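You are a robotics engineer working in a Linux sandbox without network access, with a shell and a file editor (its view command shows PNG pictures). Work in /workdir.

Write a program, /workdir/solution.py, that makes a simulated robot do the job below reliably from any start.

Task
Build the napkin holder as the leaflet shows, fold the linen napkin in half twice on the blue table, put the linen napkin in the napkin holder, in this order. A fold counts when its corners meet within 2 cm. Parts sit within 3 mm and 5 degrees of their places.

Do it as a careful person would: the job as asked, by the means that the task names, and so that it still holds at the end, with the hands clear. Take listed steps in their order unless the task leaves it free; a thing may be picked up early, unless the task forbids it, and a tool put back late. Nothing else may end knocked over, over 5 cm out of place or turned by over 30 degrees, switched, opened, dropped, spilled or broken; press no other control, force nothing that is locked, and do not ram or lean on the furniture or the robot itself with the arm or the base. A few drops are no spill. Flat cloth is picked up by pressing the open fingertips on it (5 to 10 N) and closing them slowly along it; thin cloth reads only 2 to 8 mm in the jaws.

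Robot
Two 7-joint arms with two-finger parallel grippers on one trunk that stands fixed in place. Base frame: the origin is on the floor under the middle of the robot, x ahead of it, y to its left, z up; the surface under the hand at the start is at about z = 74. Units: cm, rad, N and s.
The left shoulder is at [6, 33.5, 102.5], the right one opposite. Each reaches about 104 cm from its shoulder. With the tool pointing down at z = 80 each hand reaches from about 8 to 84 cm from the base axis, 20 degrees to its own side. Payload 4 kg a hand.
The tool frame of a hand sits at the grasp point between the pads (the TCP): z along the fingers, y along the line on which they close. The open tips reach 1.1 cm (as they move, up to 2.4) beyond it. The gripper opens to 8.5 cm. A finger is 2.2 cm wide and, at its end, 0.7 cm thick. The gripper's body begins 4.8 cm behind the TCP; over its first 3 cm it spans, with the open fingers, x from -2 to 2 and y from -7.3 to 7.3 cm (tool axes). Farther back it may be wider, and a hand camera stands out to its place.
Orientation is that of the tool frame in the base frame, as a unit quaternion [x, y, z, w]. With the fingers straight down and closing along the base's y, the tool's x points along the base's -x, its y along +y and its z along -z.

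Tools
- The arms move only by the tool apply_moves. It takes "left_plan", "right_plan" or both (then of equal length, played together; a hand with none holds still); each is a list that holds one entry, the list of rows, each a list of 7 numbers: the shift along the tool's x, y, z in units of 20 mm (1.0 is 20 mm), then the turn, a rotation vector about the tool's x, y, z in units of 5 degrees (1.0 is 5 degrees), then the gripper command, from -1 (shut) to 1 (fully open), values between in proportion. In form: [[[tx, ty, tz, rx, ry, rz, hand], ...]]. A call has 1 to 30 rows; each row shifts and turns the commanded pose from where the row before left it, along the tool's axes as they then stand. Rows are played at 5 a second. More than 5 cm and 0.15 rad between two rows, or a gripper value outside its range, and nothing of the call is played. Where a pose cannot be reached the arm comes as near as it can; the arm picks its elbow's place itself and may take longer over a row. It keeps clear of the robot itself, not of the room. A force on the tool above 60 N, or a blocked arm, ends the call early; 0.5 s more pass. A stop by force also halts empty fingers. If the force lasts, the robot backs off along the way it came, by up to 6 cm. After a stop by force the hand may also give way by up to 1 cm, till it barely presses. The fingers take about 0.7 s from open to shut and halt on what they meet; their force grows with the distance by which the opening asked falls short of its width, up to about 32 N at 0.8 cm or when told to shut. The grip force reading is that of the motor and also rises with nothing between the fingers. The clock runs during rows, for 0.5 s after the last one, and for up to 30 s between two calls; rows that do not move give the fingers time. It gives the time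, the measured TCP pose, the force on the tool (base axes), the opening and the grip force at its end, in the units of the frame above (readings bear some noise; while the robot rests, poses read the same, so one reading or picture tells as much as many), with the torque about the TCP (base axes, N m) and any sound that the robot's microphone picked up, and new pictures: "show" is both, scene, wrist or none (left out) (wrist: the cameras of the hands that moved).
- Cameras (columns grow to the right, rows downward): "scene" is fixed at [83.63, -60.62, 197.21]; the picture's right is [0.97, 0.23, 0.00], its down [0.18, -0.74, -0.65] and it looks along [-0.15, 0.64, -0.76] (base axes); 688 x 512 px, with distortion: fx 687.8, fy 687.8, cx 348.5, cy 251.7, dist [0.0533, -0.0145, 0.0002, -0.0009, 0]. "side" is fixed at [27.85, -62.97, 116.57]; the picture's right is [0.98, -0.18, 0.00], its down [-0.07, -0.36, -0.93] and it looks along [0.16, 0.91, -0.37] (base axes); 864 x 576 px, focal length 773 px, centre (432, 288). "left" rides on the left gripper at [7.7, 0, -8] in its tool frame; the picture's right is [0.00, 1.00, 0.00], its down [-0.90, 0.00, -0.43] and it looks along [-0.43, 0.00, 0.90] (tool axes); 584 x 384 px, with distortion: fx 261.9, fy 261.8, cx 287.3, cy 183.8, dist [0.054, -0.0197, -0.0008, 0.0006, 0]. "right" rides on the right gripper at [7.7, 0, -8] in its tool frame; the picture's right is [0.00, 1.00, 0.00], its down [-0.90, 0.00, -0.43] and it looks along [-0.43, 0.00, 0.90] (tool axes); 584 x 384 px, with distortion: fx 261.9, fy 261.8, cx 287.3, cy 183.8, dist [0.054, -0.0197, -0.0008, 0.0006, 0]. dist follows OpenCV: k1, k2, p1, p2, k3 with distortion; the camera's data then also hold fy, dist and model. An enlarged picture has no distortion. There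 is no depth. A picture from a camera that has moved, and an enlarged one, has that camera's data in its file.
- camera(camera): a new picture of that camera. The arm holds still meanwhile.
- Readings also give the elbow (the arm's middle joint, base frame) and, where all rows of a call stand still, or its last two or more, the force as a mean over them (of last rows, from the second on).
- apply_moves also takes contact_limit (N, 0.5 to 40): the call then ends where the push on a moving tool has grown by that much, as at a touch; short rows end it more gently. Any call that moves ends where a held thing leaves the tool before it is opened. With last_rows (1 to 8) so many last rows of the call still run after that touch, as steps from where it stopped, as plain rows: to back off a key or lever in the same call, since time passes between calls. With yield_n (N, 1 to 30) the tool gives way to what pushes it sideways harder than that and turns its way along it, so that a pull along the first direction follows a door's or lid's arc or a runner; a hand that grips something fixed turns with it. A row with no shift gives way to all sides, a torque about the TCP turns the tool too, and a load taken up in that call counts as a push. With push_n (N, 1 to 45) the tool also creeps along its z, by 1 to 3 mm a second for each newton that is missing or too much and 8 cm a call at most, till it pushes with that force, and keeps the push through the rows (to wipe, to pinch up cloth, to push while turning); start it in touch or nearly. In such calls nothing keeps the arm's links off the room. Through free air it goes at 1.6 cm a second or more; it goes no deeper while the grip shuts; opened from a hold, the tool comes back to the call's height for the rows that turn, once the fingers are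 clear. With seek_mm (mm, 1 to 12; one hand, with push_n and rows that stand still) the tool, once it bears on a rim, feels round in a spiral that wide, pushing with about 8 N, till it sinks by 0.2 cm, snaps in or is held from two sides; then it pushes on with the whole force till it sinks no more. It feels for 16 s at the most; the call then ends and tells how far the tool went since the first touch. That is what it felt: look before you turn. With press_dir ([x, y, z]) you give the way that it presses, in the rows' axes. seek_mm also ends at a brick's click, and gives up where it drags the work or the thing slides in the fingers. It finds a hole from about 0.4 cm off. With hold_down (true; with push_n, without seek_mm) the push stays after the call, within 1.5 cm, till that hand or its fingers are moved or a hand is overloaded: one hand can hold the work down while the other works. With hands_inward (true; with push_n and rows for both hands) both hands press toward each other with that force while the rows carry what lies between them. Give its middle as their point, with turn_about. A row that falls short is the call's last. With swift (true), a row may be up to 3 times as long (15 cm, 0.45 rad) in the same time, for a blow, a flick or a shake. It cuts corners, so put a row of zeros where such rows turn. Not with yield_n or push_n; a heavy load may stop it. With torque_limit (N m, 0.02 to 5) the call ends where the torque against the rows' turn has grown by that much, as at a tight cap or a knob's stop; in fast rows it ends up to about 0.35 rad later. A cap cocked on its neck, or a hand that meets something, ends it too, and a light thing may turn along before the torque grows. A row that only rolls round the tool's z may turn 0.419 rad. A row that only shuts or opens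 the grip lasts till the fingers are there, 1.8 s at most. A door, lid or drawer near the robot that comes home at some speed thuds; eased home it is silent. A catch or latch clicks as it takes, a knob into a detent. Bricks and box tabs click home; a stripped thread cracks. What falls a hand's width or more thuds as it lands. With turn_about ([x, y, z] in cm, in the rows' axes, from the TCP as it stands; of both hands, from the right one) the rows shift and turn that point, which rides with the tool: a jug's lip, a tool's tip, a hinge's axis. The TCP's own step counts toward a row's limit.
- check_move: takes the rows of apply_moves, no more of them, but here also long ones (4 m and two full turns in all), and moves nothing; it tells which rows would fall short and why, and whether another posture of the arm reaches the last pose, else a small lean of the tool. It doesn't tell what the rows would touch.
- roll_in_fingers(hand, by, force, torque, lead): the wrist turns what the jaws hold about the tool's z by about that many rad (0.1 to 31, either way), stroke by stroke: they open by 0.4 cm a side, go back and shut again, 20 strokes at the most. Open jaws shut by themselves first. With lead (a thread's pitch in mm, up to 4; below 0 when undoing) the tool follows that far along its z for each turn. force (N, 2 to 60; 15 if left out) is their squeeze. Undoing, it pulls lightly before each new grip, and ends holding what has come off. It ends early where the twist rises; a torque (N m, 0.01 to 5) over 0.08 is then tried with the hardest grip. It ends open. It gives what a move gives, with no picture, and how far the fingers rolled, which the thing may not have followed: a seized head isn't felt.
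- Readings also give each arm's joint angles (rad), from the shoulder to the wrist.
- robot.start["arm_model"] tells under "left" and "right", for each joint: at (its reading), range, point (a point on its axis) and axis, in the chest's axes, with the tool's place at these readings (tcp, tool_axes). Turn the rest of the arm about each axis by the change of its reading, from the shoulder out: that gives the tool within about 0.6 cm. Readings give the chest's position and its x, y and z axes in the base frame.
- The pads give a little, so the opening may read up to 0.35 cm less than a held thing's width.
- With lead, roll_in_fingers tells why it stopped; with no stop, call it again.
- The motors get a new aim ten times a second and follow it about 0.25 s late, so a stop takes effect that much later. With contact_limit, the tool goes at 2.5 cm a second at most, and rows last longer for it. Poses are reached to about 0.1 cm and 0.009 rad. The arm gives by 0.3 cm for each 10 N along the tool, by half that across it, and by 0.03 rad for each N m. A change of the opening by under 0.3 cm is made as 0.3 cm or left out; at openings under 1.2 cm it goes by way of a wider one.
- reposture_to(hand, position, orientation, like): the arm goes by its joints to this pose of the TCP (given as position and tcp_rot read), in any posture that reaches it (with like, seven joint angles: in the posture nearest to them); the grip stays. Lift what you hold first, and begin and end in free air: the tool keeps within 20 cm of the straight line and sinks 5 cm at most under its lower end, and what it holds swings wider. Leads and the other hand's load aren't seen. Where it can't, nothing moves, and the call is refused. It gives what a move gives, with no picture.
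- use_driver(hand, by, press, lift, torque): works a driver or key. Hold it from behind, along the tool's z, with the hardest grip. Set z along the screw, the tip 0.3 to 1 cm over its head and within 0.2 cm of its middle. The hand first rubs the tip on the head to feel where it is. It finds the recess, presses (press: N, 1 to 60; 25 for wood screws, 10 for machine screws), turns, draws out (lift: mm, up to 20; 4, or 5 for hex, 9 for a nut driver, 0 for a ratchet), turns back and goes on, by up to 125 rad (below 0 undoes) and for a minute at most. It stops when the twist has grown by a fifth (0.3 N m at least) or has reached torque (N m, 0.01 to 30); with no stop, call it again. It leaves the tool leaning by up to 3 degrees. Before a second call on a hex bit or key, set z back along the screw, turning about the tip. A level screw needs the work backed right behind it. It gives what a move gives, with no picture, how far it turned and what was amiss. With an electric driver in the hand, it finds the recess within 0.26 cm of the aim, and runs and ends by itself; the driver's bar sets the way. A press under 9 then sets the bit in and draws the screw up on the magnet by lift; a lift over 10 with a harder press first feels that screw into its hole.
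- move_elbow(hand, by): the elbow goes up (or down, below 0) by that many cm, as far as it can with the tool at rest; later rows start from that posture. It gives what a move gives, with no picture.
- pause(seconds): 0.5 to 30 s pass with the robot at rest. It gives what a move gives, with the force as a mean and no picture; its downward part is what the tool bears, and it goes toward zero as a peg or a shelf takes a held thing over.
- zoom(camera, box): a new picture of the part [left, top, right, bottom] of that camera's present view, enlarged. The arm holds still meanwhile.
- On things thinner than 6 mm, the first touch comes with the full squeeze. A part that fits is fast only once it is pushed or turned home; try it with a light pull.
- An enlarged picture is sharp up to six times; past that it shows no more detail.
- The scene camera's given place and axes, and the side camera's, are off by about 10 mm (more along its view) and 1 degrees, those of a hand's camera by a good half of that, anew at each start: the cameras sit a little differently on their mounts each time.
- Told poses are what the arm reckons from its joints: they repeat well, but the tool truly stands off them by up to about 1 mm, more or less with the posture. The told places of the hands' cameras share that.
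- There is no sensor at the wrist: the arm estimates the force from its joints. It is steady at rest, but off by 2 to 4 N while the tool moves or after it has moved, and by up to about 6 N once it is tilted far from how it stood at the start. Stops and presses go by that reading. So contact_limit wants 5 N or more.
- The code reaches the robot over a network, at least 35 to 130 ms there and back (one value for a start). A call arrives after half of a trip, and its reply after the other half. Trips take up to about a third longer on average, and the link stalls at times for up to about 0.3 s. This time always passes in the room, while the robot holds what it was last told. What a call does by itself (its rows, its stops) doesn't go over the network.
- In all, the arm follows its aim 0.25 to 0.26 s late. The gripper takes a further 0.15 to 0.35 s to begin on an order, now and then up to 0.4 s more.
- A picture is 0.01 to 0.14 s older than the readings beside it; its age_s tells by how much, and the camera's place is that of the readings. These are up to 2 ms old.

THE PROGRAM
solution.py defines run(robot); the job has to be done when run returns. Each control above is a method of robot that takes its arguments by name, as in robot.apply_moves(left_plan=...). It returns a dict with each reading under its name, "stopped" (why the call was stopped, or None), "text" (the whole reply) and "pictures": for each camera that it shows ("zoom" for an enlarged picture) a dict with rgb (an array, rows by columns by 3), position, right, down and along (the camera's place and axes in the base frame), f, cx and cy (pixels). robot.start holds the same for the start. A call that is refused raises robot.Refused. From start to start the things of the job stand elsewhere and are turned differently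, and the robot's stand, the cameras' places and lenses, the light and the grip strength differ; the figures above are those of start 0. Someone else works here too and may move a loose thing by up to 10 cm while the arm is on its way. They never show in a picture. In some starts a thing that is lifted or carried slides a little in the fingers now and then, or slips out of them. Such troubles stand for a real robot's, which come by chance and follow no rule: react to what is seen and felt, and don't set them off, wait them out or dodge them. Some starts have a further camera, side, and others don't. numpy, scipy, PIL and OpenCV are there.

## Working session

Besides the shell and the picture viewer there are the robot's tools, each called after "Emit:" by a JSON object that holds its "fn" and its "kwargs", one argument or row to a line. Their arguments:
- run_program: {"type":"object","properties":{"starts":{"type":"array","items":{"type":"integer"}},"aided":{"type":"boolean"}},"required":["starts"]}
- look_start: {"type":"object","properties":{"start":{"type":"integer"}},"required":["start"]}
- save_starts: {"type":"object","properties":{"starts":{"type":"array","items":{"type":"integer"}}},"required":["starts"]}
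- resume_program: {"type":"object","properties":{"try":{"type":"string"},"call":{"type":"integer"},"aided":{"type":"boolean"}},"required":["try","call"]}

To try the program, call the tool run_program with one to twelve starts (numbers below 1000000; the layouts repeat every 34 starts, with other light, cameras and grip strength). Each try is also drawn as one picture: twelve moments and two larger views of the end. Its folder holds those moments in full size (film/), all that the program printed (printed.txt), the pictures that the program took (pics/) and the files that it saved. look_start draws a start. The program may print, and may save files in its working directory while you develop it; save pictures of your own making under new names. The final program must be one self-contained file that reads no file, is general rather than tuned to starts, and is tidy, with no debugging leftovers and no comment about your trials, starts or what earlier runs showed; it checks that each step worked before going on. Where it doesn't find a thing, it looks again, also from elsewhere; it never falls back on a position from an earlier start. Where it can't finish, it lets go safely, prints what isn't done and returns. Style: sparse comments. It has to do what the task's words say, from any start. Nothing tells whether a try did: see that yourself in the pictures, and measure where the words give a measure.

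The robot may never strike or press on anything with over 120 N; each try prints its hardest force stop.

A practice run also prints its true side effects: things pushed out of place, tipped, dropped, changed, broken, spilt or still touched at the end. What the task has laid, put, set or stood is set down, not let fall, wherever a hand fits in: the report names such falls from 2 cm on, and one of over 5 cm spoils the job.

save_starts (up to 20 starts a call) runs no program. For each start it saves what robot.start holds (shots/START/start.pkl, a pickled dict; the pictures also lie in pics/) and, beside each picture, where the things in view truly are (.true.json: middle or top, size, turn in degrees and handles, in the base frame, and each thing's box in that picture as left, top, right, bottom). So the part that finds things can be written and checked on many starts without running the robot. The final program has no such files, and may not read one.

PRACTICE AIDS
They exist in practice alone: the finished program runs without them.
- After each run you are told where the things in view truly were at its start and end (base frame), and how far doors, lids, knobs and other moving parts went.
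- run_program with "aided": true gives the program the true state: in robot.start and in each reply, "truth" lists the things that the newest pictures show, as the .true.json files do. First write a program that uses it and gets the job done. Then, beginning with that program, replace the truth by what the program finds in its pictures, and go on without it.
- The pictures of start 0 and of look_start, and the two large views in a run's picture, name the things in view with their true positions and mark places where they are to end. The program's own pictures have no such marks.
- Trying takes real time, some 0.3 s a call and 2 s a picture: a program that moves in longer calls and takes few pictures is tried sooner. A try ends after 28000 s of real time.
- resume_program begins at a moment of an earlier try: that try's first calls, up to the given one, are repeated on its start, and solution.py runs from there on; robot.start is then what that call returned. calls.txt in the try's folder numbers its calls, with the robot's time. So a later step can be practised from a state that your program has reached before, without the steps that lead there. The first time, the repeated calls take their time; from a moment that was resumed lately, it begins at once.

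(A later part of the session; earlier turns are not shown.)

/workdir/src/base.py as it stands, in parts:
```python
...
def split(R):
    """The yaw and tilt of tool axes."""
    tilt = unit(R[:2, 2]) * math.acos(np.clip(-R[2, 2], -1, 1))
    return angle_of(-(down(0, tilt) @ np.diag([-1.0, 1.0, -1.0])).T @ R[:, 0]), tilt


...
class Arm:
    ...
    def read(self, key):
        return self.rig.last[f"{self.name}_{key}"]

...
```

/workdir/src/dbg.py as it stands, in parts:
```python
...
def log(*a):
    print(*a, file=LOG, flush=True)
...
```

Emit:
{"fn": "run_program", "kwargs": {
  "starts": [8,1,2,4,5,6,10,11,12,14,27,31],
  "aided": true
}}

```text
start 8: the program ran to its end; ended at 634 s after 332 calls; force stops 0; side effects: none; picture: runs/059_start8/film.png
truly, at the start (base frame, cm): napkin holder middle [45.4, 16.2, 74.9], turned -85.0 degrees; corner post middle [46.0, 58.2, 76.4], turned -2.0 degrees; corner post middle [39.3, 68.2, 76.4], turned -81.0 degrees; corner post middle [66.4, 44.1, 76.4], turned 26.0 degrees; corner post middle [50.2, 41.3, 76.4], turned 151.0 degrees; side slat middle [38.1, 52.2, 75.8], turned -81.0 degrees; side slat middle [56.2, 46.8, 75.8], turned -81.0 degrees; side slat middle [61.6, 48.2, 75.8], turned -94.0 degrees; linen napkin middle [46.9, 74.8, 76.0], its own corners [[49.3, 72.6, 74.3], [56.0, 71.7, 74.9], [52.5, 61.8, 74.1], [31.3, 79.6, 74.2]], 31% lying open; blue table top [63.5, 49.0, 74.0], turned 180.0 degrees; napkin holder top [45.4, 16.2, 75.8], turned -85.0 degrees
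truly, at the end (base frame, cm): napkin holder middle [45.4, 16.2, 74.9], turned -85.0 degrees; corner post middle [46.0, 58.2, 76.4], turned -2.0 degrees; corner post middle [39.3, 68.2, 76.4], turned -81.0 degrees; corner post middle [66.4, 44.1, 76.4], turned 26.0 degrees; corner post middle [50.2, 41.3, 76.4], turned 151.0 degrees; side slat middle [57.5, 17.2, 76.7], turned -85.0 degrees; side slat middle [46.3, 4.0, 76.7], turned 5.0 degrees; side slat middle [52.3, 33.3, 74.6], turned -174.0 degrees; linen napkin middle [46.9, 74.8, 76.0], its own corners [[49.3, 72.6, 74.3], [56.0, 71.7, 74.9], [52.5, 61.8, 74.1], [31.3, 79.6, 74.2]], 31% lying open; blue table top [63.5, 49.0, 74.0], turned 180.0 degrees; napkin holder top [45.4, 16.2, 75.8], turned -85.0 degrees; leaflet middle [82.5, 48.7, 87.3], turned -85.0 degrees

start 1: the program ran to its end; ended at 356 s after 231 calls; force stops 0; side effects: none; picture: runs/059_start1/film.png
truly, at the start (base frame, cm): napkin holder middle [52.7, 14.7, 74.9], turned -83.0 degrees; corner post middle [71.6, 42.9, 76.4], turned -47.0 degrees; corner post middle [45.4, 62.6, 76.4], turned -75.0 degrees; corner post middle [49.8, 35.0, 76.4], turned -155.0 degrees; corner post middle [42.7, 48.8, 76.4], turned 73.0 degrees; side slat middle [51.8, 51.8, 75.8], turned -96.0 degrees; side slat middle [59.0, 46.3, 75.8], turned -75.0 degrees; side slat middle [66.7, 59.6, 75.8], turned -93.0 degrees; linen napkin middle [60.6, 77.9, 76.3], its own corners [[62.2, 74.8, 74.3], [63.0, 66.6, 74.1], [67.4, 72.1, 79.4], [46.5, 84.6, 74.1]], 24% lying open; blue table top [68.5, 49.0, 74.0], turned 180.0 degrees; napkin holder top [52.7, 14.7, 75.8], turned -83.0 degrees
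truly, at the end (base frame, cm): napkin holder middle [52.7, 14.7, 74.9], turned -83.0 degrees; corner post middle [63.3, 28.3, 77.0], turned -83.0 degrees; corner post middle [42.1, 1.1, 77.0], turned -83.0 degrees; corner post middle [39.1, 25.4, 77.0], turned -173.0 degrees; corner post middle [66.2, 4.1, 77.0], turned 97.0 degrees; side slat middle [54.2, 2.6, 76.7], turned -173.0 degrees; side slat middle [64.8, 16.2, 76.7], turned -83.0 degrees; side slat middle [51.1, 26.9, 76.7], turned -173.0 degrees; linen napkin middle [60.6, 77.9, 76.3], its own corners [[62.2, 74.8, 74.3], [63.0, 66.3, 74.1], [67.3, 72.1, 79.4], [46.5, 84.6, 74.1]], 24% lying open; blue table top [68.5, 49.0, 74.0], turned 180.0 degrees; napkin holder top [52.7, 14.7, 75.8], turned -83.0 degrees; leaflet middle [87.5, 43.7, 87.3], turned -87.0 degrees

start 2: the program ran to its end; ended at 433 s after 264 calls; force stops 0; side effects: none; picture: runs/059_start2/film.png
truly, at the start (base frame, cm): napkin holder middle [53.8, 10.1, 74.9], turned 178.0 degrees; corner post middle [72.1, 55.8, 76.4], turned 128.0 degrees; corner post middle [43.8, 40.6, 76.4], turned -82.0 degrees; corner post middle [40.4, 30.3, 76.4], turned 71.0 degrees; corner post middle [53.3, 60.1, 76.4], turned -120.0 degrees; side slat middle [50.2, 40.6, 75.8], turned -100.0 degrees; side slat middle [58.1, 49.5, 75.8], turned 87.0 degrees; side slat middle [65.7, 37.3, 75.8], turned 94.0 degrees; linen napkin middle [48.2, 72.2, 76.1], its own corners [[50.4, 69.0, 74.3], [57.1, 68.1, 74.4], [52.6, 74.0, 79.1], [34.0, 78.1, 74.3]], 24% lying open; blue table top [68.5, 44.0, 74.0], turned 180.0 degrees; napkin holder top [53.8, 10.1, 75.8], turned 178.0 degrees
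truly, at the end (base frame, cm): napkin holder middle [53.8, 10.1, 74.9], turned 178.0 degrees; corner post middle [65.5, -2.6, 77.0], turned 87.0 degrees; corner post middle [42.0, 22.7, 77.0], turned -91.0 degrees; corner post middle [66.4, 21.8, 77.0], turned 89.0 degrees; corner post middle [41.2, -1.7, 77.0], turned -92.0 degrees; side slat middle [66.0, 9.6, 76.7], turned -92.0 degrees; side slat middle [41.6, 10.5, 76.7], turned 88.0 degrees; side slat middle [53.4, -2.1, 76.7], turned 178.0 degrees; linen napkin middle [48.2, 72.2, 76.1], its own corners [[50.4, 69.0, 74.3], [57.1, 68.1, 74.4], [52.6, 74.0, 79.1], [34.0, 78.1, 74.3]], 24% lying open; blue table top [68.5, 44.0, 74.0], turned 180.0 degrees; napkin holder top [53.8, 10.1, 75.8], turned 178.0 degrees; leaflet middle [85.4, 32.6, 87.3], turned -91.0 degrees; radio middle [88.8, -37.9, 83.6], turned -83.0 degrees

start 4: the program ran to its end; ended at 677 s after 365 calls; force stops 0; side effects: none; picture: runs/059_start4/film.png
truly, at the start (base frame, cm): napkin holder middle [55.4, 9.1, 74.9], turned -14.0 degrees; corner post middle [51.7, 32.1, 76.4], turned -56.0 degrees; corner post middle [57.3, 29.2, 76.4], turned 165.0 degrees; corner post middle [47.1, 63.3, 76.4], turned -107.0 degrees; corner post middle [53.1, 50.6, 76.4], turned -171.0 degrees; side slat middle [38.0, 39.7, 75.8], turned -94.0 degrees; side slat middle [62.8, 43.7, 75.8], turned -99.0 degrees; side slat middle [69.1, 48.2, 75.8], turned -94.0 degrees; linen napkin middle [54.1, 79.6, 76.0], its own corners [[55.6, 76.8, 74.3], [61.8, 72.4, 74.5], [50.7, 73.5, 74.1], [42.0, 89.4, 74.2]], 25% lying open; blue table top [68.5, 49.0, 74.0], turned 180.0 degrees; napkin holder top [55.4, 9.1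, 75.8], turned -14.0 degrees
truly, at the end (base frame, cm): napkin holder middle [55.0, 9.2, 74.9], turned -13.0 degrees; corner post middle [59.9, 24.9, 75.0], turned 156.0 degrees; corner post middle [64.2, -5.4, 77.0], turned 167.0 degrees; corner post middle [40.4, 0.0, 77.0], turned -103.0 degrees; corner post middle [45.9, 23.8, 77.0], turned 167.0 degrees; side slat middle [66.9, 6.4, 76.7], turned -103.0 degrees; side slat middle [57.8, 21.1, 76.7], turned 167.0 degrees; side slat middle [43.1, 11.9, 76.7], turned -103.0 degrees; linen napkin middle [54.1, 79.6, 76.0], its own corners [[55.6, 76.8, 74.3], [61.8, 72.4, 74.5], [50.7, 73.5, 74.1], [42.0, 89.4, 74.2]], 25% lying open; blue table top [68.5, 49.0, 74.0], turned 180.0 degrees; napkin holder top [55.0, 9.2, 75.8], turned -13.0 degrees; leaflet middle [86.5, 33.1, 87.3], turned -81.0 degrees
truly, parts that move: radio volume knob turns from 0 (shut) to 270 (open) degrees: 0 at the start, 0 to 0 on the way, 0 at the end; radio tuning knob turns from 0 (shut) to 270 (open) degrees: 0 at the start, 0 to 0 on the way, 0 at the end

start 5: the program ran to its end; ended at 451 s after 264 calls; force stops 0; side effects: none; picture: runs/059_start5/film.png
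truly, at the start (base frame, cm): napkin holder middle [55.4, 14.0, 74.9], turned -18.0 degrees; corner post middle [58.3, 52.7, 76.4], turned 132.0 degrees; corner post middle [57.2, 47.6, 76.4], turned 89.0 degrees; corner post middle [44.8, 64.2, 76.4], turned -20.0 degrees; corner post middle [38.3, 42.2, 76.4], turned 90.0 degrees; side slat middle [49.8, 45.6, 75.8], turned -101.0 degrees; side slat middle [43.1, 46.0, 75.8], turned 90.0 degrees; side slat middle [66.0, 54.3, 75.8], turned 86.0 degrees; linen napkin middle [57.4, 77.9, 76.3], its own corners [[59.1, 74.7, 74.2], [64.5, 70.0, 74.7], [64.4, 76.1, 79.0], [48.9, 86.5, 74.3]], 19% lying open; blue table top [68.5, 49.0, 74.0], turned 180.0 degrees; napkin holder top [55.4, 14.0, 75.8], turned -18.0 degrees
truly, at the end (base frame, cm): napkin holder middle [55.1, 14.0, 74.9], turned -17.0 degrees; corner post middle [47.0, 29.2, 77.0], turned 163.0 degrees; corner post middle [39.9, 5.9, 77.0], turned 73.0 degrees; corner post middle [63.3, -1.2, 77.0], turned -17.0 degrees; corner post middle [70.3, 22.2, 77.0], turned 74.0 degrees; side slat middle [58.7, 25.7, 76.7], turned -17.0 degrees; side slat middle [43.4, 17.6, 76.7], turned 73.0 degrees; side slat middle [66.8, 10.5, 76.7], turned 73.0 degrees; linen napkin middle [57.4, 77.9, 76.3], its own corners [[59.1, 74.7, 74.2], [64.5, 70.0, 74.7], [64.4, 76.1, 79.0], [48.9, 86.5, 74.3]], 19% lying open; blue table top [68.5, 49.0, 74.0], turned 180.0 degrees; napkin holder top [55.1, 14.0, 75.8], turned -17.0 degrees; leaflet middle [85.5, 43.1, 87.3], turned -93.0 degrees

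start 6: the program ran to its end; ended at 519 s after 327 calls; force stops 0; side effects: none; picture: runs/059_start6/film.png
truly, at the start (base frame, cm): napkin holder middle [51.8, 17.3, 74.9], turned -84.0 degrees; corner post middle [63.3, 48.8, 76.4], turned -51.0 degrees; corner post middle [42.4, 39.5, 76.4], turned 111.0 degrees; corner post middle [39.4, 52.4, 76.4], turned 115.0 degrees; corner post middle [50.9, 60.3, 76.4], turned -66.0 degrees; side slat middle [54.7, 50.3, 75.8], turned -90.0 degrees; side slat middle [58.9, 48.3, 75.8], turned -87.0 degrees; side slat middle [68.1, 51.6, 75.8], turned -89.0 degrees; linen napkin middle [55.5, 79.4, 76.3], its own corners [[56.3, 76.5, 74.6], [62.4, 73.0, 74.5], [63.6, 78.4, 77.0], [43.5, 88.2, 74.3]], 22% lying open; blue table top [68.5, 49.0, 74.0], turned 180.0 degrees; napkin holder top [51.8, 17.3, 75.8], turned -84.0 degrees
truly, at the end (base frame, cm): napkin holder middle [51.8, 17.3, 74.9], turned -84.0 degrees; corner post middle [62.7, 30.7, 77.0], turned -84.0 degrees; corner post middle [41.1, 3.8, 77.0], turned -84.0 degrees; corner post middle [65.3, 6.5, 77.0], turned 98.0 degrees; corner post middle [38.4, 28.1, 77.0], turned -83.0 degrees; side slat middle [53.1, 5.1, 76.7], turned -174.0 degrees; side slat middle [64.0, 18.6, 76.7], turned -84.0 degrees; side slat middle [50.5, 29.4, 76.7], turned -174.0 degrees; linen napkin middle [55.5, 79.4, 76.3], its own corners [[56.3, 76.5, 74.6], [62.4, 73.0, 74.5], [63.6, 78.4, 77.0], [43.5, 88.2, 74.3]], 22% lying open; blue table top [68.5, 49.0, 74.0], turned 180.0 degrees; napkin holder top [51.8, 17.3, 75.8], turned -84.0 degrees; leaflet middle [84.9, 44.1, 87.3], turned -89.0 degrees

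start 10: the program ran to its end; ended at 624 s after 345 calls; force stops 0; side effects: none; picture: runs/059_start10/film.png
truly, at the start (base frame, cm): napkin holder middle [49.3, 13.2, 74.9], turned 89.0 degrees; corner post middle [46.1, 67.0, 76.4], turned -97.0 degrees; corner post middle [34.1, 41.8, 76.4], turned 1.0 degrees; corner post middle [35.6, 50.3, 76.4], turned -3.0 degrees; corner post middle [37.5, 33.6, 76.4], turned -18.0 degrees; side slat middle [50.9, 51.6, 75.8], turned -86.0 degrees; side slat middle [57.3, 47.9, 75.8], turned -87.0 degrees; side slat middle [46.2, 47.9, 75.8], turned -85.0 degrees; linen napkin middle [46.4, 79.3, 76.3], its own corners [[46.8, 76.6, 74.1], [53.4, 72.3, 74.4], [54.9, 74.7, 78.4], [37.2, 91.4, 74.3]], 20% lying open; blue table top [63.5, 49.0, 74.0], turned 180.0 degrees; napkin holder top [49.3, 13.2, 75.8], turned 89.0 degrees
truly, at the end (base frame, cm): napkin holder middle [49.2, 13.3, 74.9], turned 88.0 degrees; corner post middle [61.1, 0.8, 77.0], turned -92.0 degrees; corner post middle [61.7, 25.2, 77.0], turned -2.0 degrees; corner post middle [54.6, 36.6, 75.0], turned 0.0 degrees; corner post middle [37.4, 25.8, 77.0], turned -1.0 degrees; side slat middle [48.9, 1.1, 76.7], turned -2.0 degrees; side slat middle [37.1, 13.6, 76.7], turned -92.0 degrees; side slat middle [49.6, 25.5, 76.7], turned -2.0 degrees; linen napkin middle [46.4, 79.3, 76.3], its own corners [[46.8, 76.6, 74.1], [53.4, 72.3, 74.4], [54.9, 74.7, 78.4], [37.2, 91.4, 74.3]], 20% lying open; blue table top [63.5, 49.0, 74.0], turned 180.0 degrees; napkin holder top [49.2, 13.3, 75.8], turned 88.0 degrees; leaflet middle [79.0, 36.1, 87.3], turned -88.0 degrees
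truly, parts that move: radio volume knob turns from 0 (shut) to 270 (open) degrees: 0 at the start, 0 to 0 on the way, 0 at the end

start 11: the program ran to its end; ended at 686 s after 359 calls; force stops 0; side effects: none; picture: runs/059_start11/film.png
truly, at the start (base frame, cm): napkin holder middle [54.1, 8.8, 74.9], turned -109.0 degrees; corner post middle [64.4, 29.9, 76.4], turned -43.0 degrees; corner post middle [52.3, 29.5, 76.4], turned -153.0 degrees; corner post middle [71.2, 39.2, 76.4], turned 159.0 degrees; corner post middle [51.0, 42.6, 76.4], turned 15.0 degrees; side slat middle [44.8, 44.3, 75.8], turned -104.0 degrees; side slat middle [61.4, 46.7, 75.8], turned 77.0 degrees; side slat middle [58.0, 62.2, 75.8], turned -2.0 degrees; linen napkin middle [54.7, 76.0, 76.0], its own corners [[56.5, 72.1, 74.1], [63.3, 69.0, 74.9], [61.3, 79.0, 76.3], [41.0, 79.4, 74.1]], 22% lying open; blue table top [68.5, 49.0, 74.0], turned 180.0 degrees; napkin holder top [54.1, 8.8, 75.8], turned -109.0 degrees
truly, at the end (base frame, cm): napkin holder middle [54.1, 8.8, 74.9], turned -109.0 degrees; corner post middle [64.4, 29.9, 76.4], turned -43.0 degrees; corner post middle [52.5, 29.4, 76.4], turned -152.0 degrees; corner post middle [71.2, 39.2, 76.4], turned 159.0 degrees; corner post middle [50.7, 42.7, 76.4], turned 14.0 degrees; side slat middle [50.1, -2.8, 76.7], turned -19.0 degrees; side slat middle [65.6, 4.8, 76.7], turned 71.0 degrees; side slat middle [59.1, 16.5, 79.0], turned -18.0 degrees; linen napkin middle [52.2, 73.1, 76.2], its own corners [[54.3, 81.3, 74.1], [59.2, 71.0, 75.9], [54.5, 73.9, 75.4], [49.8, 70.8, 74.1]], 15% lying open; blue table top [68.5, 49.0, 74.0], turned 180.0 degrees; napkin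 holder top [54.1, 8.8, 75.8], turned -109.0 degrees

start 12: the program ran to its end; ended at 435 s after 266 calls; force stops 0; side effects: none; picture: runs/059_start12/film.png
truly, at the start (base frame, cm): napkin holder middle [47.6, 14.2, 74.9], turned 84.0 degrees; corner post middle [58.4, 68.9, 76.4], turned -76.0 degrees; corner post middle [65.5, 52.6, 76.4], turned -76.0 degrees; corner post middle [66.9, 57.9, 76.4], turned 175.0 degrees; corner post middle [48.9, 36.3, 76.4], turned -55.0 degrees; side slat middle [39.2, 59.3, 75.8], turned -159.0 degrees; side slat middle [55.9, 47.5, 75.8], turned 81.0 degrees; side slat middle [61.6, 54.1, 75.8], turned -87.0 degrees; linen napkin middle [53.0, 80.9, 76.1], its own corners [[54.3, 78.2, 74.4], [59.9, 73.3, 74.9], [58.1, 81.4, 78.6], [42.5, 92.1, 74.3]], 24% lying open; blue table top [63.5, 54.0, 74.0], turned 180.0 degrees; napkin holder top [47.6, 14.2, 75.8], turned 84.0 degrees; leaflet middle [81.8, 40.8, 87.3], turned -95.0 degrees
truly, at the end (base frame, cm): napkin holder middle [47.6, 14.2, 74.9], turned 84.0 degrees; corner post middle [34.1, 3.4, 77.0], turned -97.0 degrees; corner post middle [58.3, 0.7, 77.0], turned -96.0 degrees; corner post middle [61.0, 25.0, 77.0], turned 174.0 degrees; corner post middle [36.8, 27.6, 77.0], turned -95.0 degrees; side slat middle [48.9, 26.3, 76.7], turned 174.0 degrees; side slat middle [35.4, 15.5, 76.7], turned 84.0 degrees; side slat middle [46.2, 2.1, 76.7], turned -6.0 degrees; linen napkin middle [53.0, 80.9, 76.1], its own corners [[54.3, 78.2, 74.4], [59.9, 73.3, 74.9], [58.1, 81.4, 78.6], [42.5, 92.1, 74.3]], 24% lying open; blue table top [63.5, 54.0, 74.0], turned 180.0 degrees; napkin holder top [47.6, 14.2, 75.8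], turned 84.0 degrees

start 14: the program ran to its end; ended at 667 s after 387 calls; force stops 0; side effects: none; picture: runs/059_start14/film.png
truly, at the start (base frame, cm): napkin holder middle [50.4, 13.1, 74.9], turned 101.0 degrees; corner post middle [64.2, 54.6, 76.4], turned 90.0 degrees; corner post middle [55.7, 62.3, 76.4], turned -32.0 degrees; corner post middle [46.7, 65.7, 76.4], turned 75.0 degrees; corner post middle [38.9, 40.1, 76.4], turned 161.0 degrees; side slat middle [48.1, 52.4, 75.8], turned -91.0 degrees; side slat middle [52.4, 42.9, 75.8], turned -98.0 degrees; side slat middle [58.5, 48.5, 75.8], turned -95.0 degrees; linen napkin middle [53.8, 77.5, 75.9], its own corners [[55.7, 75.2, 74.1], [63.3, 72.1, 74.3], [58.8, 78.8, 78.6], [39.4, 83.2, 74.2]], 24% lying open; blue table top [63.5, 54.0, 74.0], turned 180.0 degrees; napkin holder top [50.4, 13.1, 75.8], turned 101.0 degrees
truly, at the end (base frame, cm): napkin holder middle [50.4, 13.1, 74.9], turned 101.0 degrees; corner post middle [60.1, 27.4, 77.0], turned 101.0 degrees; corner post middle [36.1, 22.8, 77.0], turned 11.0 degrees; corner post middle [55.6, 23.7, 76.8], turned 126.0 degrees; corner post middle [64.7, 3.4, 77.0], turned -169.0 degrees; side slat middle [38.5, 10.8, 76.7], turned -79.0 degrees; side slat middle [52.7, 1.1, 76.7], turned 11.0 degrees; side slat middle [48.1, 25.1, 76.7], turned -169.0 degrees; linen napkin middle [53.8, 77.5, 75.9], its own corners [[55.7, 75.2, 74.1], [63.3, 72.1, 74.3], [58.8, 78.8, 78.6], [39.4, 83.2, 74.2]], 24% lying open; blue table top [63.5, 54.0, 74.0], turned 180.0 degrees; napkin holder top [50.4, 13.1, 75.8], turned 101.0 degrees; leaflet middle [83.6, 38.8, 87.3], turned -99.0 degrees

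start 27: the program ran to its end; ended at 661 s after 367 calls; force stops 0; side effects: none; picture: runs/059_start27/film.png
truly, at the start (base frame, cm): napkin holder middle [43.9, 13.1, 74.9], turned -117.0 degrees; corner post middle [30.8, 56.5, 76.4], turned -78.0 degrees; corner post middle [30.5, 36.5, 76.4], turned -36.0 degrees; corner post middle [33.4, 64.1, 76.4], turned 119.0 degrees; corner post middle [39.1, 60.0, 76.4], turned -12.0 degrees; side slat middle [43.2, 53.6, 75.8], turned -86.0 degrees; side slat middle [48.9, 56.4, 75.8], turned -100.0 degrees; side slat middle [57.5, 60.2, 75.8], turned -79.0 degrees; linen napkin middle [40.6, 84.2, 75.8], its own corners [[42.9, 82.4, 74.0], [49.6, 78.5, 74.6], [47.5, 84.5, 77.3], [26.1, 91.2, 74.4]], 25% lying open; blue table top [58.5, 54.0, 74.0], turned -180.0 degrees; napkin holder top [43.9, 13.1, 75.8], turned -117.0 degrees; leaflet middle [77.4, 44.6, 87.3], turned -87.0 degrees
truly, at the end (base frame, cm): napkin holder middle [45.3, 16.2, 75.4], turned -119.0 degrees; corner post middle [30.8, 56.5, 76.4], turned -78.0 degrees; corner post middle [30.5, 36.5, 76.4], turned -36.0 degrees; corner post middle [33.4, 64.1, 76.4], turned 119.0 degrees; corner post middle [39.1, 60.0, 76.4], turned -12.0 degrees; side slat middle [55.9, 10.2, 77.2], turned -119.0 degrees; side slat middle [52.4, 28.8, 74.6], turned 152.0 degrees; side slat middle [45.6, 45.6, 75.8], turned -28.0 degrees; linen napkin middle [40.6, 84.2, 75.8], its own corners [[42.9, 82.4, 74.0], [49.6, 78.5, 74.6], [47.5, 84.5, 77.3], [26.1, 91.2, 74.4]], 25% lying open; blue table top [58.5, 54.0, 74.0], turned -180.0 degrees; napkin holder top [45.3, 16.1, 76.3], turned -119.0 degrees; leaflet middle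 [77.4, 44.6, 87.3], turned -87.0 degrees

start 31: the program ran to its end; ended at 651 s after 347 calls; force stops 0; side effects: none; picture: runs/059_start31/film.png
truly, at the start (base frame, cm): napkin holder middle [47.4, 19.9, 74.9], turned -88.0 degrees; corner post middle [36.0, 55.2, 76.4], turned -133.0 degrees; corner post middle [34.8, 64.1, 76.4], turned -40.0 degrees; corner post middle [55.3, 43.4, 76.4], turned 180.0 degrees; corner post middle [43.2, 47.9, 76.4], turned -112.0 degrees; side slat middle [38.0, 69.6, 75.8], turned 4.0 degrees; side slat middle [30.0, 51.3, 75.8], turned 88.0 degrees; side slat middle [53.2, 57.2, 75.8], turned 52.0 degrees; linen napkin middle [44.7, 81.0, 76.0], its own corners [[46.5, 77.1, 74.1], [53.3, 74.0, 74.9], [51.3, 84.0, 76.3], [31.0, 84.4, 74.1]], 22% lying open; blue table top [58.5, 54.0, 74.0], turned 180.0 degrees; napkin holder top [47.4, 19.9, 75.8], turned -88.0 degrees
truly, at the end (base frame, cm): napkin holder middle [47.4, 19.9, 74.9], turned -88.0 degrees; corner post middle [36.0, 55.2, 76.4], turned -133.0 degrees; corner post middle [34.8, 64.1, 76.4], turned -40.0 degrees; corner post middle [55.2, 43.4, 76.4], turned 180.0 degrees; corner post middle [44.3, 50.8, 75.0], turned -110.0 degrees; side slat middle [47.9, 7.7, 76.7], turned 2.0 degrees; side slat middle [46.9, 32.1, 76.7], turned -178.0 degrees; side slat middle [52.5, 36.3, 80.4], turned 79.0 degrees; linen napkin middle [41.6, 76.5, 76.2], its own corners [[45.8, 82.4, 74.0], [40.7, 80.7, 74.5], [43.7, 77.7, 74.5], [39.6, 78.9, 74.0]], 15% lying open; blue table top [58.5, 54.0, 74.0], turned 180.0 degrees; napkin holder top [47.4, 19.9, 75.8], turned -88.0 degrees; leaflet middle [76.6, 46.5, 87.3], turned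 -89.0 degrees
```

```bash
cd /workdir; cat > rl.py <<'EOF'
import sys,re
for d in sys.argv[1:]:
    print('==',d); L=open(f'runs/{d}/log.txt').read().split('\n'); n=0; prev=''
    for l in L:
        n=n+1 if l.startswith('   stray') else 0
        if n>2: continue
        l=re.sub(r'array\(|\)|np.float64\(','',l); l=re.sub(r'(\d\.\d\d)\d+',r'\1',l); l=re.sub(r' +',' ',l); l=re.sub(r' c\d+ ',' ',l)
        if ' parts ' in l: print(l.split('parts')[0],'parts',l.count('21.2['),l.count('2.0['))
        elif 'lifted' in l:
            if 'shift' in prev or prev=='L1': print('   ',l.split('p=')[1].split(' gf')[0]); prev='L1' if 'shift' in prev else ''; continue
        elif re.search('DROP|stray|TRUE|shift|TEXT|Error|LONG|seen|pinched',l) or 'STOP' in l and 'sank' not in l: print(l[:150])
        elif 'press' in l and abs(float(l.split('press ')[1].split()[0]))>0.25: print(l[:30])
        elif re.search(r'\] (part|base) 0\.[0-5]',l): print(l[:60])
        if 'STOP' not in l and 'TEXT' not in l: prev=l
EOF
python3 rl.py 059_start8 059_start4 059_start10 059_start14
```

```text
== 059_start8
[36s v13]  parts 3 3
 TRUE corner post [39.3, 68.2, 76.4] -81.0 0
DROP 21.2 6 13 [53.19 19.76 86.48]
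[109s v25]  parts 1 3
 TRUE corner post [39.3, 68.2, 76.4] -81.0 0
 TRUE side slat [52.3, 29.8, 77.4] -139.0 83
 stray 1.15 0.91 1.20 [52.22 29.85 77.43] [ 0.07 0.99 -0.15]
 stray 0.97 0.77 0.65 [52.23 29.86 77.22] [ 0.06 0.99 -0.09]
[109s v25] shift False [52.22 29.85 77.43] [41. 50. 74.6] 7.2 (-2.41, [-0., 0.] (-1.36, [-0., 0.]
    [49.98 27.81 79.4 ] F=[0.5 1. 0.8] w=3.65
 STOP stopped in row 4 (left hand: the held thing left the tool; the commanded pose is now the measured one
    [41.67 47.02 81.04] F=[ 0.8 1.1 -0.6] w=0.0
[193s v36]  parts 0 3
 TRUE corner post [39.3, 68.2, 76.4] -81.0 0
 TRUE side slat [52.3, 33.3, 74.6] -174.0 90
 stray 1.11 0.89 1.26 [52.19 33.24 74.58] [0. 1. 0.02]
 stray 0.56 0.42 0.52 [63.9 34.3 74.81] [ 0.03 1. -0.01]
[193s v36] shift True [52.2 33.26 74.6 ] [41. 41. 84.6] 7.2 (-3.03, [-0.5 , -0.05] (2.54, [ 0.89, -0.6 ]
 TEXT left hand out of reach, approached as far as the arm can: row 4 (row 4: joint 6 at its end (1 is at the shoulder; short by 0.4 cm and 0.05 rad [
[237s v45]  parts 0 3
 TRUE corner post [39.3, 68.2, 76.4] -81.0 0
 TRUE side slat [52.3, 33.3, 74.6] -174.0 90
 stray 1.09 0.87 1.25 [52.19 33.24 74.57] [0. 1. 0.03]
 stray 0.61 0.54 0.26 [46.87 4.69 77.42] [-0.06 -0.13 0.99]
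[237s v45] shift True [52.19 33.26 74.6 ] [50. 50. 84.6] 7.2 (-3.03, [-0.5 , -0.05] (-1.99, [0.44, 0.98]
 TEXT left hand out of reach, approached as far as the arm can: row 4 (row 4: joint 6 at its end (1 is at the shoulder; short by 0.4 cm and 0.05 rad [
[281s v54]  parts 0 3
 TRUE corner post [39.3, 68.2, 76.4] -81.0 0
 TRUE side slat [52.3, 33.3, 74.6] -174.0 90
 stray 1.10 0.88 1.26 [52.19 33.24 74.56] [0. 1. 0.02]
 stray 0.59 0.48 0.36 [33.24 15.8 75.62] [-0.05 0.99 -0.15]
[281s v54] shift True [52.19 33.26 74.6 ] [41. 41. 84.6] 7.2 (-3.03, [-0.5 , -0.05] (2.54, [ 0.89, -0.6 ]
 TEXT left hand out of reach, approached as far as the arm can: row 4 (row 4: joint 6 at its end (1 is at the shoulder; short by 0.5 cm and 0.05 rad [
[325s v63]  parts 0 3
 TRUE corner post [39.3, 68.2, 76.4] -81.0 0
 TRUE side slat [52.3, 33.3, 74.6] -174.0 90
 stray 1.08 0.86 1.26 [52.19 33.24 74.56] [0. 1. 0.02]
 stray 0.57 0.46 0.37 [33.3 15.81 75.69] [-0.06 1. -0.01]
[325s v63] shift True [52.19 33.29 74.6 ] [41. 41. 84.6] 7.2 (-3.04, [-0.5 , -0.05] (2.54, [ 0.88, -0.6 ]
 TEXT left hand out of reach, approached as far as the arm can: row 4 (row 4: joint 6 at its end (1 is at the shoulder; short by 0.5 cm and 0.05 rad [
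[368s v72]  parts 0 3
 TRUE corner post [39.3, 68.2, 76.4] -81.0 0
 TRUE side slat [52.3, 33.3, 74.6] -174.0 90
 stray 1.11 0.88 1.26 [52.17 33.24 74.56] [0. 1. 0.03]
 stray 0.80 0.56 0.77 [70.39 59.06 76.37] [-0.03 -0.68 0.73]
[368s v72] shift True [52.17 33.25 74.6 ] [50. 50. 84.6] 7.2 (-3.03, [-0.5 , -0.05] (-1.99, [0.44, 0.98]
 TEXT left hand out of reach, approached as far as the arm can: row 4 (row 4: joint 6 at its end (1 is at the shoulder; short by 0.5 cm and 0.05 rad [
[410s v81]  parts 0 3
 TRUE corner post [39.3, 68.2, 76.4] -81.0 0
 TRUE side slat [52.3, 33.3, 74.6] -174.0 90
 stray 1.09 0.87 1.25 [52.19 33.22 74.56] [0. 1. 0.02]
 stray 0.66 0.64 0.77 [70.84 58.62 75.96] [-0.16 -0.73 0.67]
[410s v81] shift True [52.19 33.25 74.6 ] [41. 41. 84.6] 7.2 (-3.03, [-0.5 , -0.05] (2.54, [ 0.89, -0.6 ]
 TEXT left hand out of reach, approached as far as the arm can: row 4 (row 4: joint 6 at its end (1 is at the shoulder; short by 0.5 cm and 0.05 rad [
[451s v90]  parts 0 3
 TRUE corner post [39.3, 68.2, 76.4] -81.0 0
 TRUE side slat [52.3, 33.3, 74.6] -174.0 90
 stray 1.11 0.88 1.26 [52.18 33.22 74.58] [0. 1. 0.03]
 stray 0.69 0.62 0.25 [46.65 4.41 77.4 ] [-0.01 -0. 1. ]
[451s v90] shift True [52.18 33.25 74.6 ] [41. 41. 84.6] 7.2 (-3.03, [-0.5 , -0.05] (2.54, [ 0.89, -0.6 ]
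 TEXT left hand out of reach, approached as far as the arm can: row 4 (row 4: joint 6 at its end (1 is at the shoulder; short by 0.5 cm and 0.05 rad [
[492s v99]  parts 0 3
 TRUE corner post [39.3, 68.2, 76.4] -81.0 0
 TRUE side slat [52.3, 33.3, 74.6] -174.0 90
 stray 1.11 0.88 1.26 [52.18 33.23 74.58] [0. 1. 0.03]
 stray 0.85 0.62 0.77 [70.12 59. 76.56] [-0.04 -0.71 0.7 ]
[492s v99] shift True [52.18 33.25 74.6 ] [41. 41. 84.6] 7.2 (-3.03, [-0.5 , -0.05] (2.54, [ 0.89, -0.6 ]
 TEXT left hand out of reach, approached as far as the arm can: row 4 (row 4: joint 6 at its end (1 is at the shoulder; short by 0.5 cm and 0.05 rad [
[534s v108]  parts 0 3
 TRUE corner post [39.3, 68.2, 76.4] -81.0 0
 TRUE side slat [52.3, 33.3, 74.6] -174.0 90
 stray 1.11 0.89 1.25 [52.19 33.23 74.55] [0. 1. 0.03]
 stray 0.57 0.46 0.37 [33.31 15.8 75.69] [-0.06 1. -0.04]
[534s v108] shift True [52.19 33.25 74.6 ] [41. 41. 84.6] 7.2 (-3.03, [-0.5 , -0.05] (2.54, [ 0.89, -0.6 ]
 TEXT left hand out of reach, approached as far as the arm can: row 4 (row 4: joint 6 at its end (1 is at the shoulder; short by 0.5 cm and 0.05 rad [
[577s v117]  parts 0 3
 TRUE corner post [39.3, 68.2, 76.4] -81.0 0
 TRUE side slat [52.3, 33.3, 74.6] -174.0 90
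 stray 1.09 0.86 1.26 [52.19 33.22 74.56] [0. 1. 0.03]
 stray 0.56 0.42 0.76 [70.59 59.57 76.26] [ 0.1 -0.59 0.8 ]
[577s v117] shift True [52.19 33.24 74.6 ] [41. 41. 84.6] 7.2 (-3.03, [-0.5 , -0.05] (2.54, [ 0.89, -0.6 ]
 TEXT left hand out of reach, approached as far as the arm can: row 4 (row 4: joint 6 at its end (1 is at the shoulder; short by 0.4 cm and 0.05 rad [
[620s v126]  parts 0 3
 TRUE corner post [39.3, 68.2, 76.4] -81.0 0
 TRUE side slat [52.3, 33.3, 74.6] -174.0 90
 stray 1.08 0.86 1.26 [52.18 33.22 74.54] [0. 1. 0.02]
 stray 0.55 0.47 0.26 [46.93 4.74 77.79] [-0.11 -0.07 0.99]
[620s v126] shift True [52.18 33.26 74.6 ] [41. 41. 84.6] 7.2 (-3.04, [-0.5 , -0.05] (2.54, [ 0.89, -0.6 ]
 TEXT left hand out of reach, approached as far as the arm can: row 4 (row 4: joint 6 at its end (1 is at the shoulder; short by 0.4 cm and 0.05 rad [
== 059_start4
[41s v13]  parts 3 4
DROP 21.2 3 10 [62.2 15.39 86.38]
[91s v23]  parts 2 4
 TRUE side slat [63.0, 28.7, 76.9] -100.0 6
 stray 1.12 0.90 1.10 [62.89 28.64 76.84] [-0.11 -0. 0.99]
 stray 0.76 0.62 0.46 [43.47 11.86 77.5 ] [-0. 0.05 1. ]
[91s v23] shift False [62.89 28.64 76.84] [59. 54.5 75.8] 4.8 (1.40, [0., 0.] (1.75, [-0., 0.]
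    [62.9 28.62 79.54] F=[0.6 0.8 0.3] w=1.2
    [58.93 54.51 78.43] F=[ 1.5 -0.9 -0.5] w=1.2
DROP 21.2 7 10 [62.1 15.87 86.45]
[226s v37]  parts 0 4
 TRUE side slat [61.4, 24.9, 74.6] -19.0 90
 stray 1.08 0.86 1.14 [61.4 24.9 74.55] [-0. 1. -0.01]
 stray 0.60 0.40 0.67 [51.71 -2.61 74.98] [ 0. 1. -0.07]
[226s v37] shift False [61.4 24.92 74.6 ] [54.5 41. 74.6] 4.8 (2.81, [0., 0.] (2.81, [0., 0.]
    [58.49 25.96 77.59] F=[ 1.7 0.9 -1.3] w=0.0
    [58.49 25.96 77.59] F=[ 1.7 0.9 -1.3] w=0.0
[281s v46]  parts 0 4
 TRUE side slat [61.5, 25.0, 74.6] -19.0 90
 stray 1.10 0.87 1.14 [61.44 24.9 74.58] [ 0. 1. -0.01]
 stray 0.59 0.71 0.77 [80.16 21.49 73.43] [ 0.01 -0.7 0.72]
[281s v46] shift False [61.44 24.91 74.6 ] [54.5 41. 74.6] 4.8 (2.81, [-0., -0.] (2.81, [-0., -0.]
    [58.51 25.97 77.57] F=[1.6 0.6 3.3] w=0.0
    [58.51 25.97 77.57] F=[1.6 0.6 3.3] w=0.0
[338s v55]  parts 0 4
 TRUE side slat [61.5, 25.1, 74.6] -20.0 90
 stray 1.11 0.88 1.12 [61.48 25.12 74.58] [-0. 1. 0.01]
 stray 0.60 0.72 0.77 [79.28 21.49 74.24] [ 0.08 -0.66 0.75]
[338s v55] shift False [61.49 25.14 74.6 ] [54.5 41. 74.6] 4.8 (2.78, [-0., 0.] (2.78, [-0., 0.]
 STOP stopped in row 1 (left hand: the held thing left the tool; the commanded pose is now the measured one
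    [61.49 25.16 77.55] F=[1.7 0.6 3.1] w=0.0
    [61.49 25.16 77.55] F=[1.7 0.6 3.1] w=0.0
[396s v64]  parts 0 4
 TRUE side slat [61.6, 25.2, 74.6] -21.0 90
 stray 1.09 0.85 1.10 [61.54 25.21 74.56] [ 0. 1. -0.]
 stray 0.68 0.77 0.75 [79.58 21.51 74.06] [ 0.04 -0.69 0.72]
[396s v64] shift False [61.54 25.21 74.6 ] [54.5 41. 74.6] 4.8 (2.76, [ 0., -0.] (2.76, [ 0., -0.]
    [58.72 26.38 76.59] F=[ 0.2 -1.8 1.5] w=3.6
    [51.71 42.16 76.59] F=[ 0.3 -0.6 0.8] w=3.6
[459s v73]  parts 0 4
 TRUE side slat [54.5, 41.2, 74.6] -21.0 90
 stray 1.18 0.95 1.35 [54.52 41.14 74.54] [ 0. 1. -0.]
 stray 0.67 0.54 0.43 [57.72 21.29 77.55] [-0.01 0.17 0.98]
[459s v73] shift True [54.53 41.13 74.6 ] [45.5 54.5 84.6] 7.2 (2.76, [-0.33, 0.13] (2.76, [ 1.14, -0.44]
    [59.3 39.29 76.79] F=[1.2 1.3 0.8] w=3.6
    [43.48 55.26 89.77] F=[ 3.1 -2. 4.2] w=3.6
[500s v73] shift True [45.5 54.5 84.6] [54.5 59. 75.8] 4.8 (1.19, [0.4 , 1.02] (-2.64, [0.41, 0.23]
    [44.65 52.2 90. ] F=[ 1.2 -2. 4.1] w=1.2
    [49.76 56.42 78.16] F=[ 1.9 -2.5 2.9] w=1.2
DROP 2.0 3 7 [70.03 17.92 87.31]
== 059_start10
[39s v13]  parts 3 4
DROP 21.2 7 12 [53.68 23.63 86.44]
[112s v25]  parts 1 4
 TRUE side slat [50.9, 30.7, 74.6] -4.0 90
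 stray 1.11 0.89 1.36 [50.89 30.71 74.57] [-0. 1. 0.03]
 stray 0.90 0.66 1.00 [49.11 0.99 76.75] [-0.08 -0.21 0.97]
[112s v25] shift True [50.9 30.74 74.6 ] [45.5 41. 84.6] 4.8 (3.07, [ 0.35, -0.02] (0.98, [0.68, 1.02]
    [45.88 31.1 76.79] F=[ 1. -1.8 1. ] w=3.6
    [44.32 39.16 89.65] F=[ 3.4 -4. 2.1] w=3.6
[151s v25] shift True [45.5 41. 84.6] [41. 59. 75.8] 4.8 (-0.58, [ 0.92, -0.61] (1.85, [ 0.13, -0.45]
    [43.43 42.32 89.98] F=[-0.5 -3.9 3.9] w=1.2
    [39.53 64.2 78.24] F=[-1.5 -0.2 2.4] w=1.2
DROP 21.2 0 12 [51.9 37.39 86.4 ]
[258s v37]  parts 1 4
DROP 2.0 11 14 [61.34 0.87 87.27]
[363s v51]  parts 0 2
 TRUE corner post [62.2, 6.1, 76.8] 2.0 90
 stray 1.07 0.83 1.00 [62.18 6.13 76.63] [-1. 0.03 0.01]
 stray 0.79 0.55 0.84 [62.41 5.48 76.55] [-0.97 -0.24 -0.06]
[363s v51] shift False [62.18 6.13 76.8 ] [54.5 36.5 75. ] 5.6 (-3.10, [-0., 0.] (-3.10, [-0., 0.]
    [62.17 6.16 78.66] F=[-0.7 0.4 1.3] w=1.99
    [54.49 36.55 76.89] F=[-0.7 0.5 1.5] w=1.99
[489s v64]  parts 0 0
 TRUE corner post [54.6, 36.6, 75.0] 0.0 90
 stray 1.13 0.92 1.08 [54.58 36.5 74.91] [-1. 0.02 0.04]
 stray 0.52 0.39 0.42 [68.07 42.5 78.08] [ 0.08 -0.44 0.89]
[489s v64] shift True [54.53 36.53 75. ] [54.5 45.5 76.4] 5.6 (-3.12, [-0.67, -0.01] (-2.42, [0.68, 0.59]
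 TEXT left hand out of reach, approached as far as the arm can: row 6 (row 6: joint 6 at its end (1 is at the shoulder; short by 1.9 cm and 0.01 rad [
 TEXT left hand out of reach, approached as far as the arm can: row 1 (row 1: joint 6 at its end (1 is at the shoulder; short by 1.7 cm and 0.0 rad [-
[528s v73]  parts 0 0
 TRUE corner post [54.6, 36.6, 75.0] 0.0 90
 stray 1.14 0.93 1.08 [54.59 36.5 74.84] [-1. -0. 0.02]
 stray 0.49 0.50 0.37 [86.65 14.91 75.01] [-0.94 0.24 0.25]
[528s v73] shift True [54.56 36.58 75. ] [54.5 45.5 76.4] 5.6 (-3.10, [-0.67, -0.03] (-2.40, [0.67, 0.6 ]
 TEXT left hand out of reach, approached as far as the arm can: row 6 (row 6: joint 6 at its end (1 is at the shoulder; short by 1.9 cm and 0.0 rad [-
 TEXT left hand out of reach, approached as far as the arm can: row 1 (row 1: joint 6 at its end (1 is at the shoulder; short by 1.6 cm and 0.01 rad [
[567s v82]  parts 0 0
 TRUE corner post [54.6, 36.6, 75.0] 0.0 90
 stray 1.14 0.94 1.08 [54.57 36.5 74.82] [-1. -0. 0.01]
 stray 0.68 0.56 0.39 [54.2 -7.36 78.74] [-0.02 -0.59 0.81]
[567s v82] shift True [54.57 36.58 75. ] [54.5 45.5 76.4] 5.6 (-3.10, [-0.67, -0.03] (-2.40, [0.67, 0.61]
 TEXT left hand out of reach, approached as far as the arm can: row 6 (row 6: joint 6 at its end (1 is at the shoulder; short by 2.4 cm and 0.01 rad [
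[612s v91]  parts 0 0
 TRUE corner post [54.6, 36.6, 75.0] 0.0 90
 stray 1.13 0.93 1.07 [54.58 36.5 74.89] [-1. 0.03 0.04]
 stray 0.72 0.61 0.35 [37.98 9.43 78.32] [-0.05 0.06 1. ]
[612s v91] shift True [54.53 36.54 75. ] [54.5 45.5 76.4] 5.6 (-3.11, [-0.67, -0.02] (-2.41, [0.68, 0.6 ]
 TEXT left hand out of reach, approached as far as the arm can: row 6 (row 6: joint 6 at its end (1 is at the shoulder; short by 1.5 cm and 0.01 rad [
== 059_start14
[40s v13]  parts 3 4
DROP 21.2 9 10 [53.72 22.26 86.32]
[119s v25]  parts 1 4
 TRUE side slat [51.8, 21.6, 77.6] -170.0 0
 stray 1.18 0.94 0.99 [51.77 21.69 77.55] [-0. -0.01 1. ]
 stray 0.86 0.64 0.72 [53.23 1.72 77.67] [-0.02 -0.17 0.98]
[119s v25] shift False [51.77 21.69 77.6 ] [45.5 45.5 75.8] 4.8 (-2.95, [-0., -0.] (-1.21, [-0., -0.]
    [51.72 21.67 80.24] F=[-1.9 0.8 0.4] w=1.2
    [45.63 45.42 78.44] F=[-0.5 -0.4 -1. ] w=1.2
DROP 21.2 2 12 [51.09 26.54 86.38]
[222s v37]  parts 1 4
DROP 2.0 10 16 [62.26 11.86 87.37]
[322s v51]  parts 0 2
 TRUE corner post [55.6, 23.7, 76.8] 126.0 90
 stray 1.05 0.83 0.72 [55.57 23.75 76.65] [-1. -0. 0.02]
 stray 0.61 0.46 0.51 [50.24 -0.3 77.49] [0.07 0.63 0.77]
[322s v51] shift False [55.57 23.75 76.8 ] [54.5 36.5 75. ] 7.19 (2.19, [0., 0.] (-1.64, [-0., 0.]
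    [55.86 23.41 80.46] F=[0.1 1.5 1.1] w=0.0
    [55.86 23.41 80.46] F=[0.1 1.5 1.1] w=0.0
[434s v64]  parts 0 0
 TRUE corner post [55.6, 23.7, 76.8] 126.0 90
 stray 1.10 0.88 0.75 [55.56 23.78 76.68] [-1. -0.01 0.03]
 stray 0.70 0.55 0.50 [52.31 0.09 77.07] [0.32 0.78 0.53]
[434s v64] shift False [55.56 23.78 76.8 ] [54.5 41. 75. ] 7.19 (2.20, [ 0., -0.] (2.20, [ 0., -0.]
    [55.83 23.36 80.48] F=[-2.1 0.5 -1.4] w=0.0
    [55.83 23.36 80.48] F=[-2.1 0.5 -1.4] w=0.0
[486s v73]  parts 0 0
 TRUE corner post [55.6, 23.7, 76.8] 126.0 90
 stray 1.13 0.91 0.74 [55.59 23.77 76.67] [-1. -0. 0.04]
 stray 0.67 0.48 0.66 [44.05 -3.13 75.23] [-0.98 -0.19 0.05]
[486s v73] shift False [55.59 23.77 76.8 ] [54.5 41. 75. ] 7.19 (2.21, [-0., -0.] (2.21, [-0., -0.]
    [55.84 23.33 80.53] F=[-2.1 0.5 0.2] w=0.0
    [55.84 23.33 80.53] F=[-2.1 0.5 0.2] w=0.0
[538s v82]  parts 0 0
 TRUE corner post [55.6, 23.7, 76.8] 126.0 90
 stray 1.07 0.85 0.73 [55.57 23.77 76.71] [-1. 0.01 0.03]
 stray 0.63 0.49 0.49 [52.88 1.15 79.15] [0.8 0.3 0.52]
[538s v82] shift False [55.57 23.77 76.8 ] [54.5 41. 75. ] 7.19 (2.21, [ 0., -0.] (2.21, [ 0., -0.]
    [55.81 23.37 80.54] F=[-1.4 -0.1 -0.5] w=0.0
    [55.81 23.37 80.54] F=[-1.4 -0.1 -0.5] w=0.0
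[589s v91]  parts 0 0
 TRUE corner post [55.6, 23.7, 76.8] 126.0 90
 stray 1.10 0.88 0.73 [55.59 23.76 76.67] [-1. 0. 0.03]
 stray 0.75 0.60 0.51 [45.32 -0.15 77.17] [0.03 0.27 0.96]
[589s v91] shift False [55.59 23.76 76.8 ] [54.5 41. 75. ] 7.19 (2.21, [-0., -0.] (2.21, [-0., -0.]
    [55.86 23.42 80.61] F=[-1.1 0. -0.6] w=0.0
    [55.86 23.42 80.61] F=[-1.1 0. -0.6] w=0.0
[642s v100]  parts 0 0
 TRUE corner post [55.6, 23.7, 76.8] 126.0 90
 stray 1.07 0.85 0.73 [55.56 23.79 76.7 ] [-1. 0.02 0.03]
 stray 0.68 0.49 0.64 [45.52 -2. 76.99] [-0.98 0.03 -0.19]
[642s v100] shift False [55.56 23.79 76.8 ] [54.5 41. 75. ] 8.4 (2.21, [-0., -0.] (2.21, [-0., -0.]
    [55.77 23.6 80.46] F=[-1.6 -0.3 1.2] w=0.0
    [55.77 23.6 80.46] F=[-1.6 -0.3 1.2] w=0.0
```

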